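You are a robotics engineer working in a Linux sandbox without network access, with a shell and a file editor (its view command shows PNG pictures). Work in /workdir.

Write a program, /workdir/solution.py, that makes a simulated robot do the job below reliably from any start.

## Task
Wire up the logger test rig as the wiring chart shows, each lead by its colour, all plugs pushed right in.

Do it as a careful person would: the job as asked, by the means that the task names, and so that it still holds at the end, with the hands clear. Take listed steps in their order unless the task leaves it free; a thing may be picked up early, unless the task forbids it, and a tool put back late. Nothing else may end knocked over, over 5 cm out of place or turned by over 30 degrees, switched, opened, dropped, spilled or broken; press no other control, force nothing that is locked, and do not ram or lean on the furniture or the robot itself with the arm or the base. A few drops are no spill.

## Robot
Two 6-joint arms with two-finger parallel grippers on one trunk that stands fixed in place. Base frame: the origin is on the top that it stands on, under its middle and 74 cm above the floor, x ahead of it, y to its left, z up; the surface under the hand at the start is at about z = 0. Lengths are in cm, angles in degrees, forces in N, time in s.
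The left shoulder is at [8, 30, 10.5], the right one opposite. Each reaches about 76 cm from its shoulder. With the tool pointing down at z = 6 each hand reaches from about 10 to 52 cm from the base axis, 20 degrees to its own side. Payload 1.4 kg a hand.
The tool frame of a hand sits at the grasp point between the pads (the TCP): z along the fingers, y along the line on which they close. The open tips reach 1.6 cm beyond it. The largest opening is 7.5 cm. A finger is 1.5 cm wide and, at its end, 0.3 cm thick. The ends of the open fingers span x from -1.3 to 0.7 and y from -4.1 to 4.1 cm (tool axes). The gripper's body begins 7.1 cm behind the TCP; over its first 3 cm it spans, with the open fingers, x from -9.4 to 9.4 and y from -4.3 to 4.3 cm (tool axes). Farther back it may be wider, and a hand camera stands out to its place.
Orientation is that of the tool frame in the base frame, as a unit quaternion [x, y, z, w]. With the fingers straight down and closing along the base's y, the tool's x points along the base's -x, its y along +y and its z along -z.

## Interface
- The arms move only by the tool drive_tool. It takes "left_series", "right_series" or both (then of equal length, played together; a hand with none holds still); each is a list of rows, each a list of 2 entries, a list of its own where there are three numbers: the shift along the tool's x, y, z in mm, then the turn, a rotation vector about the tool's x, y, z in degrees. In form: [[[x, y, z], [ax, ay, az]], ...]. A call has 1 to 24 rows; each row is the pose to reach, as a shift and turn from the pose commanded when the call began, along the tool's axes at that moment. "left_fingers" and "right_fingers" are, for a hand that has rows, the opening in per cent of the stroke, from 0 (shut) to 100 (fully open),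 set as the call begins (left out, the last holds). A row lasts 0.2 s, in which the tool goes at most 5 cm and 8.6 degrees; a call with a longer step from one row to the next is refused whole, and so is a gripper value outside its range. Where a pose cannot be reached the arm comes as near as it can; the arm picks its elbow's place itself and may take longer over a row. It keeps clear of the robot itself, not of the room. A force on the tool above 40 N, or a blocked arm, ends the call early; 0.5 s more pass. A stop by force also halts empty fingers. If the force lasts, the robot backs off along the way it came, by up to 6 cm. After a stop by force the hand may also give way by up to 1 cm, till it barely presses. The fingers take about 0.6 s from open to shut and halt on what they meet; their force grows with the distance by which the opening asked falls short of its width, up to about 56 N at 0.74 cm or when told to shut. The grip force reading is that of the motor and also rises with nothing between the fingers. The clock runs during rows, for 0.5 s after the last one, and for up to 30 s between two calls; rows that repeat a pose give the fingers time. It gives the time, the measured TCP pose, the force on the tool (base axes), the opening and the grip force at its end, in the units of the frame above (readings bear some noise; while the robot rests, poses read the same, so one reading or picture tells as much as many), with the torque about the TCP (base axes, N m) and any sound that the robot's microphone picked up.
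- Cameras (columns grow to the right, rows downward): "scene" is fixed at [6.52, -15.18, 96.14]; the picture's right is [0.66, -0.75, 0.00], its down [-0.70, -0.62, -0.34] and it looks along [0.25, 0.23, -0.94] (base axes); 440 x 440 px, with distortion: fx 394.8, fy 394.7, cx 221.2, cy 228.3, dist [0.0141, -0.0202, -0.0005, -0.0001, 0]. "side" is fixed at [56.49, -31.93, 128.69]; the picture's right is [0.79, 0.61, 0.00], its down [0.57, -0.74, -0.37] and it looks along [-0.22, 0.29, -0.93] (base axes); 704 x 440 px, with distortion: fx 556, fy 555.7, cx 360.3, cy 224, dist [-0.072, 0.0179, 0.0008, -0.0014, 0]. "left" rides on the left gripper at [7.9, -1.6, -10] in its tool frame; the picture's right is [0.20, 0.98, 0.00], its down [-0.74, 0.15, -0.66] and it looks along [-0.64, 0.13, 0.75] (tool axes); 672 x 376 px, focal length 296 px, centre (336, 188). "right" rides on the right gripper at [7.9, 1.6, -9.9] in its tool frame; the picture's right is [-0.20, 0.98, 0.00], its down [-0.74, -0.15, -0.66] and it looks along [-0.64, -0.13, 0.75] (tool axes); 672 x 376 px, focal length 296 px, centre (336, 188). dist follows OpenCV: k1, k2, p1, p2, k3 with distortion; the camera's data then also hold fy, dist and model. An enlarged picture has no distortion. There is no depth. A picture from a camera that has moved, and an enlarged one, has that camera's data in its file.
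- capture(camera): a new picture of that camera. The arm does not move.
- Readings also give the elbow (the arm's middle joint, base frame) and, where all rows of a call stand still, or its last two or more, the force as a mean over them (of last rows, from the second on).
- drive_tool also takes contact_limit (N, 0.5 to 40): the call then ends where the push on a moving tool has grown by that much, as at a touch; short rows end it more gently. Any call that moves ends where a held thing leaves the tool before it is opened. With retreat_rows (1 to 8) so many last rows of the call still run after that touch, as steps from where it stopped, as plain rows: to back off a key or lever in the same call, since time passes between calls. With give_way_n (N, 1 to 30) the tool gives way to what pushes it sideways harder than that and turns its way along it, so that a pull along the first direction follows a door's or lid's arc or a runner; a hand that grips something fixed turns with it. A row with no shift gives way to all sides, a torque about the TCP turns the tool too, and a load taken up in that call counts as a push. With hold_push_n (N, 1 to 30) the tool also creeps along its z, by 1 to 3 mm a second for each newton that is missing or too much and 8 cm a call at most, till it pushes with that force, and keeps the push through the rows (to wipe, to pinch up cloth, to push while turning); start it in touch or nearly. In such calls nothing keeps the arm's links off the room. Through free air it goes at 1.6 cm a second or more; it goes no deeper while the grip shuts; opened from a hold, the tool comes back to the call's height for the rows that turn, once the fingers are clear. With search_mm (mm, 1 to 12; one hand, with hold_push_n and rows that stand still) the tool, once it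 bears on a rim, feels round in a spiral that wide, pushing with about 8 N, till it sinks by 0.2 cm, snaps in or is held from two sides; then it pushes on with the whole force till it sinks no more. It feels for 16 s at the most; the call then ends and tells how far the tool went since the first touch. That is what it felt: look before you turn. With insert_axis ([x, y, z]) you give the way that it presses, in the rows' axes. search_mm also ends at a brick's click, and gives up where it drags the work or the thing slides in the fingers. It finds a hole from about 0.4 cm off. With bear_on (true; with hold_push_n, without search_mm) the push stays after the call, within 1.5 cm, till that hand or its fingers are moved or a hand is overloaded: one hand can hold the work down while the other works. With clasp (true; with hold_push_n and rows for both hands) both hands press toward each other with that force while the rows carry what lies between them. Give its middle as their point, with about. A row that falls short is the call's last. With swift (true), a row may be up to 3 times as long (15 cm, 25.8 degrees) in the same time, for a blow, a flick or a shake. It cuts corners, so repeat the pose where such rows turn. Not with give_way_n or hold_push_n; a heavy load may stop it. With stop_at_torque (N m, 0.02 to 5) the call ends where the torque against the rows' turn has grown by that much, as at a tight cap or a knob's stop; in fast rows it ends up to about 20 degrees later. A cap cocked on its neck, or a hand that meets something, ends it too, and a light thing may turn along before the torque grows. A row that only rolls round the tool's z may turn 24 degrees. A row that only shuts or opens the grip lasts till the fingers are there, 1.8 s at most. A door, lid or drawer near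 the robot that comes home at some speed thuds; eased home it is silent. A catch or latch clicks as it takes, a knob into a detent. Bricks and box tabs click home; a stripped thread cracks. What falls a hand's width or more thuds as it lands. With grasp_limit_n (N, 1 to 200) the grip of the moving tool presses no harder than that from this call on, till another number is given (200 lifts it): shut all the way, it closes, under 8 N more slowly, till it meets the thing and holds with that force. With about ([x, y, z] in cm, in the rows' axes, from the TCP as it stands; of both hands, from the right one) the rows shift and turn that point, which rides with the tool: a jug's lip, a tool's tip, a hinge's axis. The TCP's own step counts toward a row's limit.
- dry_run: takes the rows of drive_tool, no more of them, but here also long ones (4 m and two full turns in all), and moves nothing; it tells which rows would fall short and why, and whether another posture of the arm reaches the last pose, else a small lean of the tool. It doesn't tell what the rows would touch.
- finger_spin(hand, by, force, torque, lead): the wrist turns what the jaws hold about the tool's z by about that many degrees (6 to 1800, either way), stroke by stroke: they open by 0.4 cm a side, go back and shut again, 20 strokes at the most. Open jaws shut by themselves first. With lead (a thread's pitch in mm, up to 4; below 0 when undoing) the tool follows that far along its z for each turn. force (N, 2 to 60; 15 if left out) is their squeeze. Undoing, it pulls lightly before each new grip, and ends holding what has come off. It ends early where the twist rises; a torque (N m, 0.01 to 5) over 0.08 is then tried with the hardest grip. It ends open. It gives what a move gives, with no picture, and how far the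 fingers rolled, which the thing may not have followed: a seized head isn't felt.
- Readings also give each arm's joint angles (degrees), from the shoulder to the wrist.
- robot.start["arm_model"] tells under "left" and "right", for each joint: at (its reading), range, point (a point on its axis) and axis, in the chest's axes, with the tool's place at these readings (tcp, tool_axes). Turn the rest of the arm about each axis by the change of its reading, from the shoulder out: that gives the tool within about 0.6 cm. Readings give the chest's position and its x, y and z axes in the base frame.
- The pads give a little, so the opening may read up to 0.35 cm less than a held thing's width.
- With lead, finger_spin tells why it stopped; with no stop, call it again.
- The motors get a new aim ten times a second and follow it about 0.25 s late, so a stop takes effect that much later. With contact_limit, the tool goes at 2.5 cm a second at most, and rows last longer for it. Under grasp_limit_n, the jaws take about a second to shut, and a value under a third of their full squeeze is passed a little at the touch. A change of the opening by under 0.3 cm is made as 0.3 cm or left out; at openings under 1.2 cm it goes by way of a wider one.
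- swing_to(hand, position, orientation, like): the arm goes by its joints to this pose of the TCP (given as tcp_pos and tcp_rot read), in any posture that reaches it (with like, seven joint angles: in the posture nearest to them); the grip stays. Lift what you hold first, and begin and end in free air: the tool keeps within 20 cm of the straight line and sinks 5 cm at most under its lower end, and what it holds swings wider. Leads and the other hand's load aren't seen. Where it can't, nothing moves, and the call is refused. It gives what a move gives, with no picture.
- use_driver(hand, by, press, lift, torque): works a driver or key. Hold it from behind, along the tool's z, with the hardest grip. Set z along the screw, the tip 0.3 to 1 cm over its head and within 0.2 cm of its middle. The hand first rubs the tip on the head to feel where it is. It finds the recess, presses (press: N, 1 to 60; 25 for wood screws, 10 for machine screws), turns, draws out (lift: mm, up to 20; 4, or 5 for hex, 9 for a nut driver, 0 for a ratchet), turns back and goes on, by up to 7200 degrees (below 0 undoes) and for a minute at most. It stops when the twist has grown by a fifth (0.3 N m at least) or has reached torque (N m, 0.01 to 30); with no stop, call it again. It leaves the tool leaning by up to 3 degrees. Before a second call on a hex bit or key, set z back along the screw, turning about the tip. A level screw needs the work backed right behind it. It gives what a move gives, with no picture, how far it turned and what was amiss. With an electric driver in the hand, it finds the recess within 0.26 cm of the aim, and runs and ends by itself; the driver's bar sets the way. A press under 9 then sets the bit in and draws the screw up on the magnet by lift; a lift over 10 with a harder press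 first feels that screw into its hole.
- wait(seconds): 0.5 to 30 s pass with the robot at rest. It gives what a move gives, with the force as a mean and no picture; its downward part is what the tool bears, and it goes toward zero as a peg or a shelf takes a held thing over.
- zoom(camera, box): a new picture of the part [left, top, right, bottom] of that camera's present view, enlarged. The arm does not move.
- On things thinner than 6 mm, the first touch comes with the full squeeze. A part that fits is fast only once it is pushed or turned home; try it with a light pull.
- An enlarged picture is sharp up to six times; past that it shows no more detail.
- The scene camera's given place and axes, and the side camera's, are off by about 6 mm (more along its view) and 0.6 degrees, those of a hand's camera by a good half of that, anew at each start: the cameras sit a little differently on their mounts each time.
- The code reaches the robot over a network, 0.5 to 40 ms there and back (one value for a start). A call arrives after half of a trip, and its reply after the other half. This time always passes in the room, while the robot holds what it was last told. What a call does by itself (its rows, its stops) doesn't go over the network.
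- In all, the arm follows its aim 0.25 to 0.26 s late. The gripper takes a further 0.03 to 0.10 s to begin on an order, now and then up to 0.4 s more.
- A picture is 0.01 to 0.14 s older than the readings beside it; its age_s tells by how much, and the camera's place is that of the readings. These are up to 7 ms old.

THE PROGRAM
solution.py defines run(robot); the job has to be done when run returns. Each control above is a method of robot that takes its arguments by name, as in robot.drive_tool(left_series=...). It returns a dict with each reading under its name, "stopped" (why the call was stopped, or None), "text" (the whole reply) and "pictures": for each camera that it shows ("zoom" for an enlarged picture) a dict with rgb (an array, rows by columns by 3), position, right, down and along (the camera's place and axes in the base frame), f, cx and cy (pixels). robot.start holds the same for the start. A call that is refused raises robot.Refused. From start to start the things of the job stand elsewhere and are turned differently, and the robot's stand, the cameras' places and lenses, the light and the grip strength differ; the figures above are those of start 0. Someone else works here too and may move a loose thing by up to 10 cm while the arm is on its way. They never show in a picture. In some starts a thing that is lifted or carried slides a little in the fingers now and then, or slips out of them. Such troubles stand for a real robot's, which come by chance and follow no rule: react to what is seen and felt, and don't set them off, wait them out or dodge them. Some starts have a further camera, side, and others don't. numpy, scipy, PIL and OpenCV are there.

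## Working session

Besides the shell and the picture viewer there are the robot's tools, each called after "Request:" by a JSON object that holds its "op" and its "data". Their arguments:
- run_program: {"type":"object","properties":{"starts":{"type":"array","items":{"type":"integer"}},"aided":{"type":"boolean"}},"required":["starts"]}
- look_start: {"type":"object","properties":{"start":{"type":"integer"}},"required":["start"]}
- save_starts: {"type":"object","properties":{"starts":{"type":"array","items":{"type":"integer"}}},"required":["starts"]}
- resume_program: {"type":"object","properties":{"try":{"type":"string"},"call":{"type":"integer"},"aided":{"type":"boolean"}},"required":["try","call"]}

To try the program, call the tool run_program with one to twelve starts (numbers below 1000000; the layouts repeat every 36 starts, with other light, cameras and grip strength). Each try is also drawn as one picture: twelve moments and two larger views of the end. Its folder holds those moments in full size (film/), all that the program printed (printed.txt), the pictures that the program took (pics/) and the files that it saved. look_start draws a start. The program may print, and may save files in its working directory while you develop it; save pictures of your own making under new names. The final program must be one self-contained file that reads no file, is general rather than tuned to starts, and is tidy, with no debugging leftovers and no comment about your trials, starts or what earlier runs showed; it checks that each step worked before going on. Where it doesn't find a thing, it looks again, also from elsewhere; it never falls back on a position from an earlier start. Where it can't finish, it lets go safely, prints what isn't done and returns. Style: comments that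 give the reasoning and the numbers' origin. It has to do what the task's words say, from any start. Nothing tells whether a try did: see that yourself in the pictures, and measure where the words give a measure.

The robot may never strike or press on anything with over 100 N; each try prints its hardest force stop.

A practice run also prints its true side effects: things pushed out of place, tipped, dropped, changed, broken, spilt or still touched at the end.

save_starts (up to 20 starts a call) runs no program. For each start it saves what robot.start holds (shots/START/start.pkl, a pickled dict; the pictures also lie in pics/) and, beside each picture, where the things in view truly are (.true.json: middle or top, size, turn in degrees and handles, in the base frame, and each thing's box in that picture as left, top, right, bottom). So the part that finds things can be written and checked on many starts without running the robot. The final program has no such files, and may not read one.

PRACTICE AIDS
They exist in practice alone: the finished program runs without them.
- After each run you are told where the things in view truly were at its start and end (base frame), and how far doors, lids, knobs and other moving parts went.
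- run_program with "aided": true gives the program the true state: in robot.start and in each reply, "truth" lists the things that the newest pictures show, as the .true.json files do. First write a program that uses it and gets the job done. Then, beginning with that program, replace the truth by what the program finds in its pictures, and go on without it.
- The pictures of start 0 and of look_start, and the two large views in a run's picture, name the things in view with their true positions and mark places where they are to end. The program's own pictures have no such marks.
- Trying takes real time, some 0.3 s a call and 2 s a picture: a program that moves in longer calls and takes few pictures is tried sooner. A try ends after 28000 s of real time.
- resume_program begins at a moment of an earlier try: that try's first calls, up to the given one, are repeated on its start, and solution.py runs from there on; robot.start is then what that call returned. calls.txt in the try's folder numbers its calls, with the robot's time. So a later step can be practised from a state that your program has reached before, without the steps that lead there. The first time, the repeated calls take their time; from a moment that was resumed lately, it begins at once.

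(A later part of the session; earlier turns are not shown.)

```bash
cd /workdir/dev && cat p6_job.py
```

```text
# ---------------------------------------------------------------------------------------------
# The job
# ---------------------------------------------------------------------------------------------

SAFE_Z = 12.5       # with the tool this high, the fingers and a held plug pass over the rig
CARRY_Z = 7.5       # a plug carried this high passes over those in the sockets, and over their leads
NEAREST_X = -3.5    # no nearer to the rig with an upright hand, or its toe meets the chart behind
WIDE_OPEN = 7.5     # clears the hand camera's view


class Job:
    def __init__(self, robot):
        self.robot = robot
        self.mishaps = (Trouble, robot.Refused)
        self.filled = set()     # sockets with a plug in them
        self.home = set()       # those whose plug was seen to be right in
        self.arms = [Arm(robot, name, self.filled) for name in HANDS]
        self.arm = None         # the one at work; the other waits at the side
        self.held = None        # pose of the held plug in the tool's frame
        self.trail = []         # the tool's poses since it gripped a loose plug
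        self.places = {}        # colour: its loose plugs, as last seen
        self.looped = set()     # leads whose plugs changed sides on the way to their sockets
        self.doubted = []       # things that looked like plugs from afar only
        self.tried = []         # (socket, where its plug lay, the grip) for each time a hand went for one

    # -- getting about

    def use(self, arm):
        if self.arm is not arm:
            self.park()
            self.arm = arm
        return arm

    def park(self):
        if self.arm:
            self.travel(self.arm.base @ pose([27, 36 * self.arm.side, 17], tool_axes(0, 10)))
        self.arm = None

    def travel(self, target, opening=None):
        """Takes the empty hand to a pose by way of a safe height."""
        tool = self.arm.tool
        ends = [shifted(T, [0, 0, SAFE_Z - T[2, 3]]) for T in (tool, target) if T[2, 3] < SAFE_Z]
        self.arm.move(*ends, target, opening=opening)

    def nearer_arms(self, y):
        return sorted(self.arms, key=lambda arm: -arm.side * (y - arm.base[1, 3]))

    def look_at(self, point, width, back=2.5, aside=0, height=SAFE_Z, arms=None):
        """A whole picture and one `width` cm wide of a point, with the hand `back` behind and `aside` of it.

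        Gives None if no arm gets there.
        """
        position = [min(point[0] - back, NEAREST_X), point[1] + aside, height]
        # The camera looks past the fingertips at the bench under them; it sees farther ahead by leaning.
        tilt = int(np.clip(1.6 * (point[0] - position[0]), 4, 30))
        for arm in arms or self.nearer_arms(point[1]):
            target = arm.leaning(position, tilt=tilt)
            if target is not None:
                self.use(arm)
                self.travel(target, WIDE_OPEN)
                return arm.look(), arm.zoom(np.array(point), width)
        return None

    # -- looking round

    def find_rig(self, arm, other):
        """Looks along the rig's front from high up, from several places if need be."""
        arm.errors[Arm.BASE] = other.errors[Arm.BASE]
        arm.move(shifted(arm.tool, [-4, 0, 3]))
        middle = 3 * bool(other.calibration.sightings)
        for x, y, z in ((-16, 7, 20), (-18, 0, 18), (-20, 14, 18), (-13, 3, 21), (-24, 7, 18)):
            target = arm.leaning([x, middle + y * arm.side, z], tilt=25)
            if target is not None:
                arm.swing(target)
                view = arm.look()
                if arm.calibration.sightings:
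                    return view
        raise Trouble('the rig was not found')

    def survey(self):
        """Each arm learns its errors from views of the rig, and sees the leads on its half meanwhile."""
        sightings = {colour: [] for colour in CHART}
        for arm, other in (self.arms, self.arms[::-1]):
            views = [self.find_rig(self.use(arm), other)]
            # Near and far, turned and upright: that tells the joints' offsets from the camera's.
            for x, y, z, yaw, tilt in ((-10, 10, 8, -20, 35), (-9, 16, 8, 25, 35), (-14, 8, 16, 0, 4),
                                       (-24, 8, 16, 0, 8), (-24, 28, 16, 0, 8), (-14, 28, 16, 0, 4)):
                target = arm.leaning([x, 3 + y * arm.side, z], yaw * arm.side, tilt)
                if target is not None:
                    arm.move(target)
                    views.append(arm.look(1.5))
            for view in views:
                view.T = arm.camera_of(view)
            arm.wood = np.median([wood for wood in map(wood_colour, views) if wood is not None], axis=0)
            for view in views[-4:]:
                for score, colour, plug in spot_plugs(view, list(CHART)):
                    sightings[colour].append((score + 0.5 * surroundings(view, plug), plug))
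        self.places = {colour: [plug for _, plug in distinct(seen)[:2]] for colour, seen in sightings.items()}
        note('places', {c: [np.round(p[:2, 3]).tolist() for p in v] for c, v in self.places.items()})

    def find(self, colour):
        """A lead's loose plugs: looks where they should be, from several sides, then all over the bench."""
        wanted = len(set(CHART[colour]) - self.filled)
        hints = [middle_of(plug) for plug in self.places[colour]]
        hints += [[-6, SOCKETS[socket], BODY_FLAT] for socket in CHART[colour] if socket in self.filled or not hints]
        last = np.mean(hints, axis=0)
        others = sorted(itertools.product((1, -9, -19), (-26, -10, 6, 22, 38), [BODY_FLAT]),
                        key=lambda place: np.linalg.norm(place - last))
        sightings = []
        for count, (place, aside) in enumerate([(last, aside) for aside in (0, 9, -9)] + [(at, 0) for at in others]):
            for view in self.look_at(place, 32, 4, aside, 15) or ():
                sightings += [(merit - 0.15 * times_at(plug, self.doubted), plug) for merit, plug in lying_plugs(view, colour)]
            note('find', colour, [(round(float(m), 2), np.round(p[:2, 3], 1).tolist()) for m, p in distinct(sightings)[:4]])
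            # The longer the search, the more it pays to take a close look at something half hidden.
            found = [plug for merit, plug in distinct(sightings)[:wanted] if merit > max(1.15 - 0.07 * count, 0.7)]
            # A plug that hides will come out when the other end of its lead is lifted.
            if len(found) == wanted or (found and count >= 2):
                return found
        raise Trouble('no loose plug was seen')

    def study(self, colour, guess):
        """Looks at a loose plug from both sides, from above and from behind. Gives its pose and the leads round it."""
        middle, side, pairs = middle_of(guess), self.arm.side, []
        for back, aside in ((4, 0), (4, 9), (13, 0), (4, -9), (13, 9), (4, 15)):
            if len(pairs) < 4:
                pairs += filter(None, [self.look_at(middle, 20, back, aside * side, 15, [self.arm])])
        views = [view for _, view in pairs]
        plug, edges = locate(views, colour, guess)
        cable = max((cable_share(view, colour, plug) for view in views), default=0)
        note('study', colour, middle_of(plug), heading(plug), float(plug[2, 0]), edges, cable, view=views, plug=plug)
        if edges < 0.5 or cable < 0.4:
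            self.doubted.append(guess)
            raise Trouble('the plug was not where it had been seen')
        return plug, Clutter([whole for whole, _ in pairs], plug, colour, self.filled)

    # -- picking up and putting down

    def plan(self, plug, socket, clutter):
        """How to fetch a plug: the arm, the grip, and the pose from which the hand comes down to it.

        What has failed at this place counts against a grip, and so does shifting a plug again and again.
        """
        failed = [grip for _, place, grip in self.tried if apart(place, plug) < 1.2]
        shifts = sum(grip.kind != 'plugging' for wanted, _, grip in self.tried if wanted == socket)

        def cost(grip):
            tool = grip.on(plug, clutter.bend)
            return (grip.cost + max(clutter.intrusion(shifted(tool, [0, 0, up]), grip.opening) for up in (0, PERCH))
                    + sum(0.6 * (grip.kind == old.kind) + 0.3 * (grip.back == old.back) + 0.2 * (grip.roll == old.roll)
                          for old in failed)
                    + 0.4 * shifts * (grip.kind != 'plugging'))

        arms = self.nearer_arms((plug[1, 3] + SOCKETS[socket]) / 2)
        takers = [arm for arm in arms if serves(arm, socket)]
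        tips = [[x, 0, FINGER[0, 0]] for x in (FINGER[0, 1], FINGER_REAR)]
        for grip in sorted(GRIPS, key=cost):
            tool = grip.on(plug, clutter.bend)
            perch = shifted(tool, [0, 0, PERCH])
            if clearance([tool, perch], grip.opening, self.filled) > 0.2:
                for arm in takers if grip.kind == 'plugging' else arms:
                    way = arm.reaches(tool) and clutter.way_out(arm, perch, 0, tips)
                    if way:
                        note('plan', socket, arm.name, grip.kind, np.array(grip[2:]), clutter.bend, 'cost', float(cost(grip)), float(cost(GRIPS[0])))
                        self.tried.append((socket, plug, grip))
                        return arm, grip, tool, way[1]
        raise Trouble('the plug lies where no hand gets at it')

    def take_hold(self, colour, plug, grip, tool, entry):
        """Closes the fingers on a loose plug.

        They come in shut and open only just above it, so that no lead that runs overhead gets between them.
        """
        arm = self.arm
        self.travel(entry, opening=0)
        arm.move(shifted(tool, [0, 0, PERCH]), step=1.0)
        arm.fingers(grip.opening)
        # On their way the fingers may have brushed its lead and shifted it.
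        view = arm.zoom(middle_of(plug), 7)
        seen, edges = fit_plug([view], plug, [0.1, 0.3, 0.05, 20, 1, 4], 0.25)
        note('perch', edges, colour_share(view, colour, plug), difference(seen, plug), view=view, plug=seen)
        if edges > 0.65:
            tool, plug = tool @ pose([0, tool[:3, 1] @ (middle_of(seen) - middle_of(plug)), 0]), seen
        elif colour_share(view, colour, plug) < 0.2:
            raise Trouble('the plug has moved')
        if arm.settle(shifted(tool, [0, 0, PERCH]), 0.2) > 1 or arm.settle(tool, 0.2) > 0.7:
            raise Trouble('something holds the hand off')
        squeeze, least, most = 200, *HELD_WIDTHS        # other widths mean nothing, or something else as well
        if grip.kind == 'cable':        # it lies so low that the tips have to touch the bench; held gently, it reads 0.2
            arm.follow([shifted(tool, [0, 0, -down]) for down in (0.3, 0.6, 0.6)])
            squeeze, least, most = 12, 0.06, 0.9
        with contextlib.suppress(Trouble):      # a thing that rolls between the pads is reported as lost
            arm.fingers(0, squeeze)
        note('closed', arm.opening, (arm.reply['stopped'] or '')[30:50], difference(arm.tool, tool)[:3], np.array(arm.strain))
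        if not least < arm.opening < most:
            raise Trouble('the fingers did not close on the plug alone')
        self.held, self.trail = pinched(inv(arm.tool) @ plug, arm.opening), [tool]

    def haul(self, *ends):
        """Moves the held plug 2.5 cm at a time, and stops if its lead or another has caught.

        The arm gives about 1 cm to 1.5 N, so it lags long before it would pull a plug out.
        """
        for T in route(self.arm.goal, ends, 2.5, 15):
            lag = self.arm.move(T, step=1.3)
            if lag > 0.7:
                note('lag', float(lag), T[:3, 3])
            if lag > 2:
                raise Trouble('a lead has caught')
            self.trail.append(T)

    def let_go(self):
        self.trail = []
        self.arm.fingers(OPENING - 0.3)
        try:
            self.arm.move(self.arm.tool @ pose([0, 0, -5]), step=1.0)
        except Trouble:     # the arm is folded up too far for that
            self.arm.move(shifted(self.arm.tool, [1, 0, 4]), step=1.0)

    def move_aside(self, plug, socket, clutter):
        """Draws the held plug along under the other leads to a better place, turning it toward the rig."""
        start, flat = shifted(self.trail[0], [0, 0, 0.5]), lying(middle_of(plug), heading(plug))
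        takers = [arm for arm in self.arms if serves(arm, socket)]

        def way_to(goal):
            return route(start, [goal @ inv(flat) @ start], 1.5, 12)

        def cost(goal):
            usual = GRIPS[0].on(goal)
            return (clutter.intrusion(usual, OPENING + 1) + max(1.5 - clearance([usual], OPENING, self.filled), 0)
                    + 0.5 * max(clutter.intrusion(T, HELD_WIDTHS[1]) for T in way_to(goal))
                    + 0.07 * apart(goal, plug) + 0.006 * abs(heading(goal)) + 0.02 * abs(goal[1, 3] - SOCKETS[socket])
                    + (0 if any(arm.reaches(usual) for arm in takers) else 3 + 0.2 * abs(goal[1, 3] - SOCKETS[socket])))

        goals = [lying(middle_of(plug) + [*by, 0], kept * heading(plug))
                 for by in itertools.product(np.arange(-9, 10, 1.5), repeat=2) if 2.5 < np.hypot(*by) < 9.1
                 for kept in (0, 0.5, 1)]
        for goal in sorted(goals, key=cost):
            way = way_to(goal)
            pins = np.array([apply(T @ self.held, [PIN_LENGTH, 0, 0]) for T in way])
            if (rig_distance(pins).min() > min(0.8, rig_distance(pins)[0] - 0.1)
                    and clearance(way, HELD_WIDTHS[1], self.filled) > 0 and all(map(self.arm.reaches, way[::-3]))):
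                note('aside', middle_of(goal), heading(goal), float(cost(goal)))
                self.haul(start, way[-1], shifted(way[-1], [0, 0, -0.45]))
                self.let_go()
                return goal
        raise Trouble('there is no better place for the plug')

    def check_grip(self):
        """Measures how the plug sits between the fingers, in which it may slide and tip."""
        arm = self.arm
        if not HELD_WIDTHS[0] < arm.opening < HELD_WIDTHS[1]:
            raise Trouble('the plug has slipped')
        view = arm.zoom(middle_of(arm.tool @ self.held), 6)
        tool = view.T @ inv(arm.camera_on_tool)
        last = tool @ pinched(self.held, arm.opening)
        ahead, up = last[:3, 0], np.cross(tool[:3, 1], last[:3, 0])
        guesses = [pose(middle_of(last) + ahead * slid + up * sunk, rot(tool[:3, 1] * tipped) @ last[:3, :3])
                   @ pose([BODY_LENGTH / 2, 0, 0])
                   for tipped, slid, sunk in itertools.product((0, 10, -10, 22, -22), (0, 0.5, -0.5), (0, 0.25, -0.25))]
        plug, edges = best_fit([view], guesses, [0.3, 0.1, 0.2, 20, 5, 1.5])
        note('grip', edges, difference(plug, tool @ self.held), view=view, plug=plug)
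        if edges < 0.55:
            raise Trouble('the plug is not seen clearly in the fingers')
        self.held = inv(tool) @ plug

    # -- plugging in

    def tip(self, socket):
        """Where the held plug's pin ends, counted from the middle of a socket's mouth."""
        return apply(self.arm.tool @ self.held, [PIN_LENGTH, 0, 0]) - mouth(socket)

    def lead_pin(self, socket, roll, rows):
        """Leads the pin's tip through rows of (depth, left, up, push)."""
        poses = [tool_for(self.held, shifted(in_socket(socket, depth), [0, left, up]), roll) for depth, left, up, _ in rows]
        self.arm.follow(poses, [row[3] for row in rows], mouth(socket))
        return self.tip(socket)

    def carry(self, socket, clutter):
        """Lifts the held plug out from among the leads, and brings it before a socket. Gives the hand's roll."""
        arm = self.arm
        axis = apply(self.held, [[x, 0, 0] for x in (PIN_LENGTH, 0, -BODY_LENGTH / 2)])
        way = clutter.way_out(arm, self.trail[0], arm.opening, axis, (0, 1.5, 3))
        if way is None:
            raise Trouble('there is no way out for the plug')
        self.haul(shifted(way[0], [0, 0, 0.5]), way[1])
        self.check_grip()
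        roll = socket_roll(arm, self.held, socket)
        if roll is None:
            raise Trouble('the plug sits askew in the fingers')
        note('room', clearance([tool_for(self.held, in_socket(socket), roll)], arm.opening), roll)
        target, ends = tool_for(self.held, in_socket(socket, -1.6), roll), []
        for T in (arm.tool, target):        # both ends of the trip along the rig keep 1.5 cm from it
            points = apply(T, hand_points(HELD_WIDTHS[1]))
            front = max(points[points[:, 2] < T[2, 3] + 4, 0].max(), (T @ self.held)[0, 3] + PIN_LENGTH)
            ends.append(shifted(T, [min(-1.5 - front, 0), 0, CARRY_Z - (T @ self.held)[2, 3]]))
        self.haul(*ends, target)
        return roll

    def enter(self, socket, roll):
        """Gets the pin into the hole, which takes it from 0.2 cm off at most.

        Straight at it first, then feeling round in a spiral, then about points round the aim.
        """
        arm = self.arm
        straight = [(-0.3, 0, 0, 0), (-0.1, 0, 0, 1), (0.1, 0, 0, 2)]
        spiral = [(min(0.15 * k - 0.3, 0.15), 0.025 * k * np.cos(k), 0.025 * k * np.sin(k), min(0.5 * k, 1.5))
                  for k in range(22)]
        aims = [(0, 0)] * 3 + [(0, 0.25), (0, -0.25), (0.25, 0), (-0.25, 0)]
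        for count, aim in enumerate(aims):
            arm.look(0.6)
            self.check_grip()
            arm.settle(tool_for(self.held, shifted(in_socket(socket, -0.55), [0, *aim]), roll))
            rows = np.array((spiral if count > 1 else straight) + [(0.3, 0, 0, 3)] * 2) + [0, *aim, 0]
            depth, left, up = self.lead_pin(socket, roll, rows)
            note('tap', socket, np.array([depth, left, up]), np.array(arm.strain))
            # On the rim the tip stays at -0.1; in the hole it runs freely to 0.3, and 7 N take it to 0.8.
            if 0.08 < depth < 0.7:
                depth, *aside = self.lead_pin(socket, roll, [(0.5, left, up, 5), (0.7, left, up, 7), (0.7, left, up, 7)])
                note('in', depth, np.array(aside))
                if depth > 0.5 and np.hypot(aside[0] - left, aside[1] - up) < 0.3:
                    return
            self.lead_pin(socket, roll, [(0, left, up, 0), (-0.4, left, up, -1), (-0.8, 0, 0, -1), (-1.2, 0, 0, 0)])
        raise Trouble(f'the pin did not find {socket}')

    def push_home(self, socket, roll):
        """Pushes harder each time till the plug snaps in, which takes about 14 N, and lets go.

        Each push eases off within its call: one that lasts would read as a blocked arm.
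        """
        left, up = np.clip(self.tip(socket)[1:], -0.15, 0.15)

        def push(*forces):
            depth = min(self.tip(socket)[0] + 0.3, SEATED)
            with contextlib.suppress(Trouble):      # whatever stopped it, the look afterwards tells
                self.lead_pin(socket, roll, [(depth, left, up, force) for force in forces])
            note('push', forces, self.tip(socket), self.arm.heard, self.arm.reply['stopped'] or '')

        for most in (14, 16, 18, 21):
            push(9, most - 3, most, most, most - 4, 8)
            if 'snap' in self.arm.heard:
                break
        push(6, 3, 1, 0)
        self.let_go()

    def inspect(self, socket):
        """Looks down on a socket, and notes whether its plug is in it and right in. Gives the plug's depth."""
        guesses = [in_socket(socket, SEATED - out) for out in (0, 0.35, 0.7, 1.05)]
        fits = [(0, 0)]
        for aside in (0, 7, -7):
            for view in (self.look_at(middle_of(guesses[0]), 9, 2, aside) or ())[1:]:
                plug, edges = best_fit([view], guesses, [0.25, 0.04, 0.04, 20, 1.5, 1.5])
                share = colour_share(view, COLOUR_OF[socket], plug)
                note('inspect', socket, float(plug[0, 3] + PIN_LENGTH), edges, share, view=view, plug=plug)
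                fits.append((edges * (share > 0.4), plug[0, 3] + PIN_LENGTH))
            if max(fits)[0] > 0.7:
                break
        edges, depth = max(fits)
        self.filled.discard(socket)
        self.home.discard(socket)
        if edges > 0.55:
            self.filled.add(socket)
            if depth > SEATED - 0.08:       # short of its snap, a plug stands out by 0.12 or more
                self.home.add(socket)
        return depth

    def push_again(self, socket, depth):
        """Grips a plug that stands out of its socket well back, and pushes it home."""
        self.held = inv(grip_pose(pose(), 38, 2.1))
        for arm in self.nearer_arms(SOCKETS[socket]):
            roll = socket_roll(arm, self.held, socket)
            if roll is not None:
                tool = tool_for(self.held, in_socket(socket, depth), roll)
                self.use(arm)
                self.travel(tool @ pose([0, 0, -3]), OPENING - 0.3)
                arm.move(tool, step=1.0)
                arm.settle(tool)
                arm.fingers(0)
                return self.push_home(socket, roll)
        raise Trouble(f'no arm reaches {socket}')

    # -- the whole

    def moves(self):
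        """The loose plugs, each with a socket for it, as (colour, plug, socket), the best to go on with first."""
        plugs, legs = {}, []
        for colour, sockets in CHART.items():
            loose = self.places[colour][:len(set(sockets) - self.filled)]
            plugs.update({Site(colour, *np.round(plug[:2, 3], 1), round(heading(plug))): plug for plug in loose})
            legs += [Leg(socket, loose[0][1, 3] if loose else SOCKETS[OTHER_END[socket]], colour in self.looped)
                     for socket in sockets if socket in self.filled]
        return [(site.colour, plugs[site], socket) for site, socket in next_move(plugs, legs)]

    def place_plug(self, colour):
        """Takes one of a lead's loose plugs to its socket, or, if it lies badly, to a better place."""
        self.places[colour] = self.find(colour)
        _, guess, socket = next(move for move in self.moves() if move[0] == colour)
        others = [other for other in self.places[colour] if other is not guess]
        arms = self.nearer_arms(guess[1, 3])
        self.use(next((arm for arm in arms if arm.reaches(grip_pose(guess)) and serves(arm, socket)), arms[0]))
        plug, clutter = self.study(colour, guess)
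        arm, grip, tool, entry = self.plan(plug, socket, clutter)
        self.use(arm)
        self.take_hold(colour, plug, grip, tool, entry)
        if grip.kind != 'plugging':
            self.places[colour] = others + [self.move_aside(plug, socket, clutter)]
            return
        roll = self.carry(socket, clutter)
        self.enter(socket, roll)
        first = SOCKETS[OTHER_END[socket]]
        if OTHER_END[socket] in self.filled and (plug[1, 3] - first) * (SOCKETS[socket] - first) < 0:
            self.looped.add(colour)
        self.places[colour], self.trail = others, []
        self.filled.add(socket)
        self.push_home(socket, roll)

    def advance(self, colour):
        """Does the next thing that a lead needs."""
        unchecked = [socket for socket in CHART[colour] if socket in self.filled - self.home]
        if not unchecked:
            self.place_plug(colour)
        for socket in unchecked:
            depth = self.inspect(socket)
            if socket in self.filled - self.home:
                self.push_again(socket, depth)
            elif OTHER_END[socket] not in self.filled:      # the lead has drawn its other plug along
                self.places[colour] = self.find(colour)

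    def attempt(self, step, subject):
        """Does a step. If it fails, a held plug goes back the way it came, and the hand comes up empty."""
        try:
            step(subject)
        except self.mishaps as trouble:
            note('TROUBLE', subject, trouble)
            with contextlib.suppress(*self.mishaps):
                if self.trail and self.arm.opening > 0.06:
                    self.arm.move(*self.trail[::-1], step=1.5)
            with contextlib.suppress(*self.mishaps):
                if self.arm and (self.trail or self.arm.tool[2, 3] < SAFE_Z - 1):
                    self.let_go()

    def wire(self):
        """Goes on till each lead is done or has had 10 steps, of which it needs 4 if all goes well."""
        steps = collections.Counter()
        while True:
            # First what has just been pushed in is checked, then leads are sought whose place is unknown.
            urgent = [COLOUR_OF[socket] for socket in SOCKETS if socket in self.filled - self.home]
            urgent += [colour for colour in CHART if not self.places[colour] and not steps[colour]]
            queue = [colour for colour in urgent + [colour for colour, _, _ in self.moves()] + list(CHART)
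                     if steps[colour] < 10 and not self.home >= set(CHART[colour])]
            if not queue:
                return
            steps[queue[0]] += 1
            self.attempt(self.advance, queue[0])

    def run(self):
        self.survey()
        for _ in range(3):
            self.wire()
            # Work on later leads may have pulled at earlier ones, so every socket is checked again.
            for socket in SOCKETS:
                self.attempt(self.inspect, socket)
            note('round', len(self.home))
            if len(self.home) == len(SOCKETS):
                break


def run(robot):
    job = Job(robot)
    try:
        job.run()
    except job.mishaps as trouble:
        print(f'Stopped: {trouble}.')
    with contextlib.suppress(*job.mishaps):
        job.park()
    missing = [f'the {COLOUR_OF[socket]} plug in {socket}' for socket in SOCKETS if socket not in job.home]
    print('Not done: ' + ', '.join(missing) + '.' if missing else 'All 14 plugs are right in.')
```

```bash
cd /workdir/dev && cat p5_grip.py
```

```text
# ---------------------------------------------------------------------------------------------
# Ways to hold a plug
# ---------------------------------------------------------------------------------------------

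OPENING = 2.6       # leaves 0.6 beside the plug, and as much beside a neighbour that lies 3 cm off
HELD_WIDTHS = 0.93, 1.3     # the fingers read 1.06 across the flats of a plug's body, 1.22 across its corners
PERCH = 1.5         # this far above a grip, the fingertips are just over the plug's top


def grip_pose(plug, tilt=35, back=1.75, turn=0, roll=0):
    """The tool's pose with the fingertips' low corner `back` behind the front of the plug's body.

    At a tilt of 35 degrees the fingers' front edges stand nearly upright, so they stay clear of the
    rig when the plug is home. The corner goes 0.5 below the plug's axis, 0.1 above the bench.
    """
    pitch = -np.degrees(np.arcsin(plug[2, 0]))
    frame = pose(apply(plug, [-back, 0, 0]),
                 rot([0, 0, heading(plug)]) @ rot([0, pitch, 0]) @ rot([0, 0, turn]) @ rot([roll, 0, 0]))
    corner = apply(frame, [0, 0, BODY_FLAT * abs(np.sin(np.radians(roll))) - 0.5])
    axes = frame[:3, :3] @ tool_axes(0, tilt)
    return pose(corner - axes @ [FINGER_REAR, 0, FINGER[0, 0]], axes)


def on_cable(plug, bend, back):
    """The pose of a straight plug and cable that agree with a bent one at `back` behind the body's front.

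    The cable leaves the cone in an arc of `bend` degrees per cm.
    """
    free = max(back - BODY_LENGTH - CONE_LENGTH, 0)
    half = pose(rotation=rot([0, 0, bend * free / 2]))
    chord = free * np.sinc(bend * free / 360)
    flat = lying(middle_of(plug), heading(plug))
    return flat @ pose([free - back, 0, 0]) @ half @ pose([-chord, 0, 0]) @ half @ pose([back, 0, 0])


def above_bench(tool):
    """The same pose, raised if need be till the fingertips' low corner is 0.1 above the bench."""
    corners = apply(tool, [[x, y, FINGER[0, 0]] for x in (FINGER[0, 1], FINGER_REAR) for y in (-BODY_FLAT, BODY_FLAT)])
    return shifted(tool, [0, 0, max(0.1 - corners[:, 2].min(), 0)])


def pinched(held, opening):
    """A plug's pose in the tool's frame once the pads have centred it, lined it up and rolled it."""
    along = held[:3, 0] * [1, 0, 1] / np.hypot(held[0, 0], held[2, 0])
    axes = np.c_[along, [0, 1, 0], np.cross(along, [0, 1, 0])] @ rot([30 * (opening < 1.14), 0, 0])
    return pose(middle_of(held) * [1, 0, 1], axes) @ pose([BODY_LENGTH / 2, 0, 0])


def tool_for(held, plug, roll=0):
    """The tool's pose that lays a held plug along a pose's x axis; the hand is rolled by `roll`."""
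    across = held[1, :3]
    return plug @ pose(rotation=rot([roll - np.degrees(np.arctan2(across[2], across[1])), 0, 0])) @ inv(held)


@functools.cache
def hand_points(opening):
    """Points on the fingers, on the gripper's body and on the camera, in the tool's frame."""
    depth, front, thickness = FINGER[::-1].T
    points = [[x, side * (opening / 2 + y), z] for z in np.linspace(depth[0], depth[-1], 20)
              for x in np.linspace(np.interp(z, depth, front), FINGER_REAR, 7)
              for y in (0, np.interp(z, depth, thickness)) for side in (1, -1)]
    points += itertools.product(np.linspace(-9.4, FINGER_REAR, 7), (-4.3, 0, 4.3), (-7.1, -10))
    points += itertools.product((6.5, 9.4), (-3.5, 3.5), (-9, -11))
    return np.array(points)


def rig_distance(points):
    outside = np.maximum(RIG_BOX[0] - points, points - RIG_BOX[1])
    outside[:, 2] = points[:, 2] - RIG_BOX[1, 2]
    return outside.max(axis=1)


def clearance(tools, opening, filled=()):
    """Least distance of the hand, in any of these poses, to the rig, the plugs in it and the bench.

    The fingertips are meant to come down to the bench, and do not count there.
    """
    local = hand_points(opening)
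    points = np.vstack([apply(tool, local) for tool in tools])
    least = min(rig_distance(points).min(), points[np.tile(local[:, 2] < -1, len(tools)), 2].min() - 0.5)
    for socket in filled:
        offsets = points - mouth(socket)
        offsets[:, 0] -= np.clip(offsets[:, 0], -BODY_LENGTH - CONE_LENGTH + BODY_FLAT, 0)
        least = min(least, np.linalg.norm(offsets, axis=1).min() - BODY_FLAT)
    return least


def socket_roll(arm, held, socket):
    """The least roll of the hand about the pin with which the arm reaches a socket; else None."""
    rolls = (roll for roll in (0, -12, 12, -24, 24)
             if all(arm.reaches(tool_for(held, in_socket(socket, depth), roll)) for depth in (2.5, -2)))
    return next(rolls, None)


def serves(arm, socket):
    """Whether an arm reaches a socket with a plug in the usual grip."""
    return socket_roll(arm, inv(grip_pose(pose())), socket) is not None


class Grip(collections.namedtuple('Grip', 'kind cost tilt back turn roll opening')):
    def on(self, plug, bend=0):
        if self.kind == 'cable':
            plug = on_cable(plug, bend, self.back)
        return above_bench(grip_pose(plug, self.tilt, self.back, self.turn, self.roll))


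def grips(kind, cost, tilts, backs, turns, rolls, openings):
    """All mixes of these values; each comes with its drawback, in cm of pushing a cable aside.

    A turned hand has to open wider. Between close neighbours it opens less, and has to aim better.
    """
    turns, rolls = ({side * angle: drawback for angle, drawback in angles.items() for side in (1, -1)}
                    for angles in (turns, rolls))
    mixes = itertools.product(*(choices.items() for choices in (tilts, backs, turns, rolls, openings)))
    return [Grip(kind, cost + sum(drawbacks), tilt, back, turn, roll, opening + 2 * abs(np.sin(np.radians(turn))))
            for (tilt, back, turn, roll, opening), drawbacks in (zip(*mix) for mix in mixes)]


# With the first kind a plug can go straight into its socket. The others only serve to move it to a
# better place: by its body from other sides, or by its cable where it lies under other things.
GRIPS = (grips('plugging', 0, {35: 0, 42: 0.1}, {1.8: 0, 2.1: 0.1}, {0: 0, 15: 0.25},
               {0: 0, 8: 0.1, 16: 0.3}, {OPENING: 0, 2.05: 0.15})
         + grips('body', 1.5, {20: 0, 35: 0, 0: 0.1}, {1.2: 0, 2.2: 0}, {0: 0, 20: 0.1, 180: 0.4},
                 {0: 0, 14: 0.1, 28: 0.3}, {OPENING: 0, 2.05: 0.15})
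         + grips('cable', 1.6, {20: 0, 35: 0, 0: 0.1}, {4: 0, 5: 0.1, 6.2: 0.2, 7.5: 0.4}, {0: 0, 22: 0.1, 45: 0.3},
                 {0: 0, 12: 0.1, 24: 0.3}, {2.05: 0, 1.4: 0.15}))


class Clutter:
    """The leads round a loose plug, and how much they are in the hand's way.

    They are stiff, and cling to the fingers, so one that is brushed may be dragged down onto the plug.
    """

    def __init__(self, views, plug, colour, filled):
        points, colours = cable_points(views, plug)
        # The plug's own cable is traced as the arc that keeps closest to low points of its colour.
        low = (colours == colour) & (points[:, 2] < plug[2, 3] + 1)
        arcs = {bend: np.array([apply(on_cable(plug, bend, back), [-back, 0, 0])[:2] for back in np.arange(2, 9, 0.25)])
                for bend in range(-20, 21, 2)}
        tree = KDTree(points[low, :2])
        self.bend = min(arcs, key=lambda bend: np.minimum(tree.query(arcs[bend])[0], 0.7).mean() + 0.002 * abs(bend))
        own = low & (KDTree(arcs[self.bend]).query(points[:, :2])[0] < 0.9)
        # Close to the rig the views tell nothing, but there the leads run straight out of their plugs.
        stubs = [mouth(socket) - [back, 0, 0] for socket in filled for back in np.arange(3.4, 5, 0.1)]
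        self.points = np.vstack([points[~own], *stubs, np.full((4, 3), 99.0)])
        # Nothing gives way low down, nor just behind a plug in its socket.
        self.weights = np.maximum(np.interp(self.points[:, 2], [0.5, 2, 4], [4, 2, 1]),
                                  np.interp(self.points[:, 0], [-6.5, -4], [1, 3]))
        self.tree, self.filled = KDTree(self.points), filled

    def intrusion(self, tool, opening):
        """How deep the leads reach into the fingers and the gap between them; three stray points do not count."""
        x, y, z = apply(inv(tool), self.points).T
        depth, front, thickness = FINGER[::-1].T
        inside = np.min([opening / 2 + np.interp(z, depth, thickness) - np.abs(y),
                         x - np.interp(z, depth, front), FINGER_REAR - x, depth[-1] - z], axis=0)
        return max(np.partition((inside + CABLE_RADIUS) * self.weights, -4)[-4], 0)

    def nearness(self, points):
        """By how much the nearest lead comes within 1.2 cm of some points."""
        return max(1.2 - self.tree.query(points, [4])[0].min(), 0)

    def way_out(self, arm, tool, opening, leading, backs=(0,)):
        """The two ends of the straight way up from a pose that brushes least; None if there is none.

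        `leading` are the points, in the tool's frame, that must not catch a lead. The way may begin
        some cm back. It rises 7.5 cm, which takes the fingertips over all leads.
        """
        ahead = np.cross(tool[:3, 1], [0, 0, 1])
        across, options = np.cross([0, 0, 1], ahead), []
        for back, lean, aside in itertools.product(backs, (0.6, 0, 1.1), (0, 0.45, -0.45)):
            way = [shifted(tool, (aside * across - lean * ahead + [0, 0, 1]) * up - back * ahead) for up in np.linspace(0, 7.5, 11)]
            cost = (0.5 * max(self.intrusion(T, opening) for T in way[:8:2]) + 0.05 * (back + abs(lean - 0.6) + abs(aside))
                    + 2 * self.nearness(np.vstack([apply(T, leading) for T in way[1:]])))
            options.append((cost, way))
        for cost, way in sorted(options, key=lambda option: option[0]):
            if clearance(way, opening, self.filled) > 0.1 and arm.reaches(way[0]) and arm.reaches(way[-1]):
                note('way', float(cost), way[0][:3, 3] - tool[:3, 3], (way[-1][:3, 3] - way[0][:3, 3]) / 7.5)
                return way[0], way[-1]
        return None


# ---------------------------------------------------------------------------------------------
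# Which plug next
# ---------------------------------------------------------------------------------------------

# How a lead runs back from a socket, as (x, share of the way toward its other end): in an arch, or
# in a tight loop if its plugs have changed sides. Both were traced in pictures.
ARCH = np.array([(0, 0), (-5.5, 0.01), (-8, 0.09), (-11, 0.26), (-14, 0.4), (-15.3, 0.5)])
LOOP = np.array([(0, 0), (-5, 0.02), (-6.5, 0.16), (-8, 0.38), (-9, 0.56), (-11, 0.62), (-12.5, 0.5)])

Site = collections.namedtuple('Site', 'colour x y yaw')         # a loose plug
Leg = collections.namedtuple('Leg', 'socket end looped')        # half a lead; its other end is at y = end


@functools.lru_cache(100000)
def hindrance(site, leg):
    """How much a leg is in the way of the fingers, which take up 3.3 cm to either side at its height.

    At the rig's foot it counts thrice, since it cannot be pushed aside there.
    """
    shape, y = LOOP if leg.looped else ARCH, SOCKETS[leg.socket]
    corners = shape[:, 0] + 1j * (y + shape[:, 1] * (leg.end - y))
    line = np.interp(np.linspace(0, len(shape) - 1, 40), np.arange(len(shape)), corners)
    fingers = site.x + 1j * site.y - np.exp(1j * np.radians(site.yaw)) * np.array([0, 1.5, 3, 4.5])
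    return max(3.3 - np.abs(fingers[:, None] - line).min(), 0) ** 2 * np.interp(site.x, [-5, -2], [0.5, 1.5])


def outcomes(sites, legs):
    """Each plug that could go in next, as (trouble to expect, its site, its socket, the sites and legs after it)."""
    filled = {leg.socket for leg in legs}
    for site in sites:
        partners = [other for other in sites if other.colour == site.colour and other != site]
        for socket in set(CHART[site.colour]) - filled:
            y, other_y = SOCKETS[socket], SOCKETS[OTHER_END[socket]]
            cost, left = sum(hindrance(site, leg) for leg in legs), sites - {site, *partners}
            if partners:
                # The other plug stays and turns outward till the two are 17 cm apart; then it is dragged.
                # If they end under 7 cm apart, it comes along toward the rig instead.
                # It should not be pushed or passed over, nor be left on the wrong side of this one, and few
                # leads should hang half wired at a time.
                _, x, end, _ = partners[0]
                side = np.sign(end - site.y)
                spread = side * (end - y)
                cost += (0.3 * max(spread - 17, 0) + max(2.5 - spread, 0) + 2 * (side * (other_y - y) < 0)
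                         + 0.4 * sum(OTHER_END[other] not in filled for other in filled))
                end, yaw = y + side * np.clip(spread, -17, 17), side * np.clip(4 * (spread - 4) - 3 * (site.x + 4), 0, 70)
                x = min(x - site.x * np.interp(spread, [3, 8], [0.7, 0.08]), max(x, -1.4))
                yield cost, site, socket, (left | {Site(site.colour, x, end, yaw)}, legs | {Leg(socket, end, False)})
            else:
                looped = (site.y - other_y) * (y - other_y) < 0
                others = {leg for leg in legs if leg.socket != OTHER_END[socket]}
                wired = {Leg(socket, other_y, looped), Leg(OTHER_END[socket], y, looped)}
                yield cost, site, socket, (left, frozenset(others | wired))


def next_move(sites, legs):
    """For each lead the best plug and socket to go on with: [(site, socket)], the best lead first.

    Leads that are in cover loose plugs, so the order matters. A beam search plays the rest through.
    """
    def outlook(item):
        (sites, legs), cost = item
        return cost + sum(hindrance(site, leg) for site in sites for leg in legs)

    totals = []
    for cost, site, socket, state in outcomes(frozenset(sites), frozenset(legs)):
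        beam = {state: cost}
        for _ in range(len(sites) - 1):
            grown = {}
            for state, paid in beam.items():
                for cost, _, _, after in outcomes(*state):
                    grown[after] = min(paid + cost, grown.get(after, np.inf))
            beam = dict(sorted(grown.items(), key=outlook)[:12])
        totals.append((min(beam.values()), site, socket))
    return [(site, socket) for _, site, socket in sorted(totals)]
```

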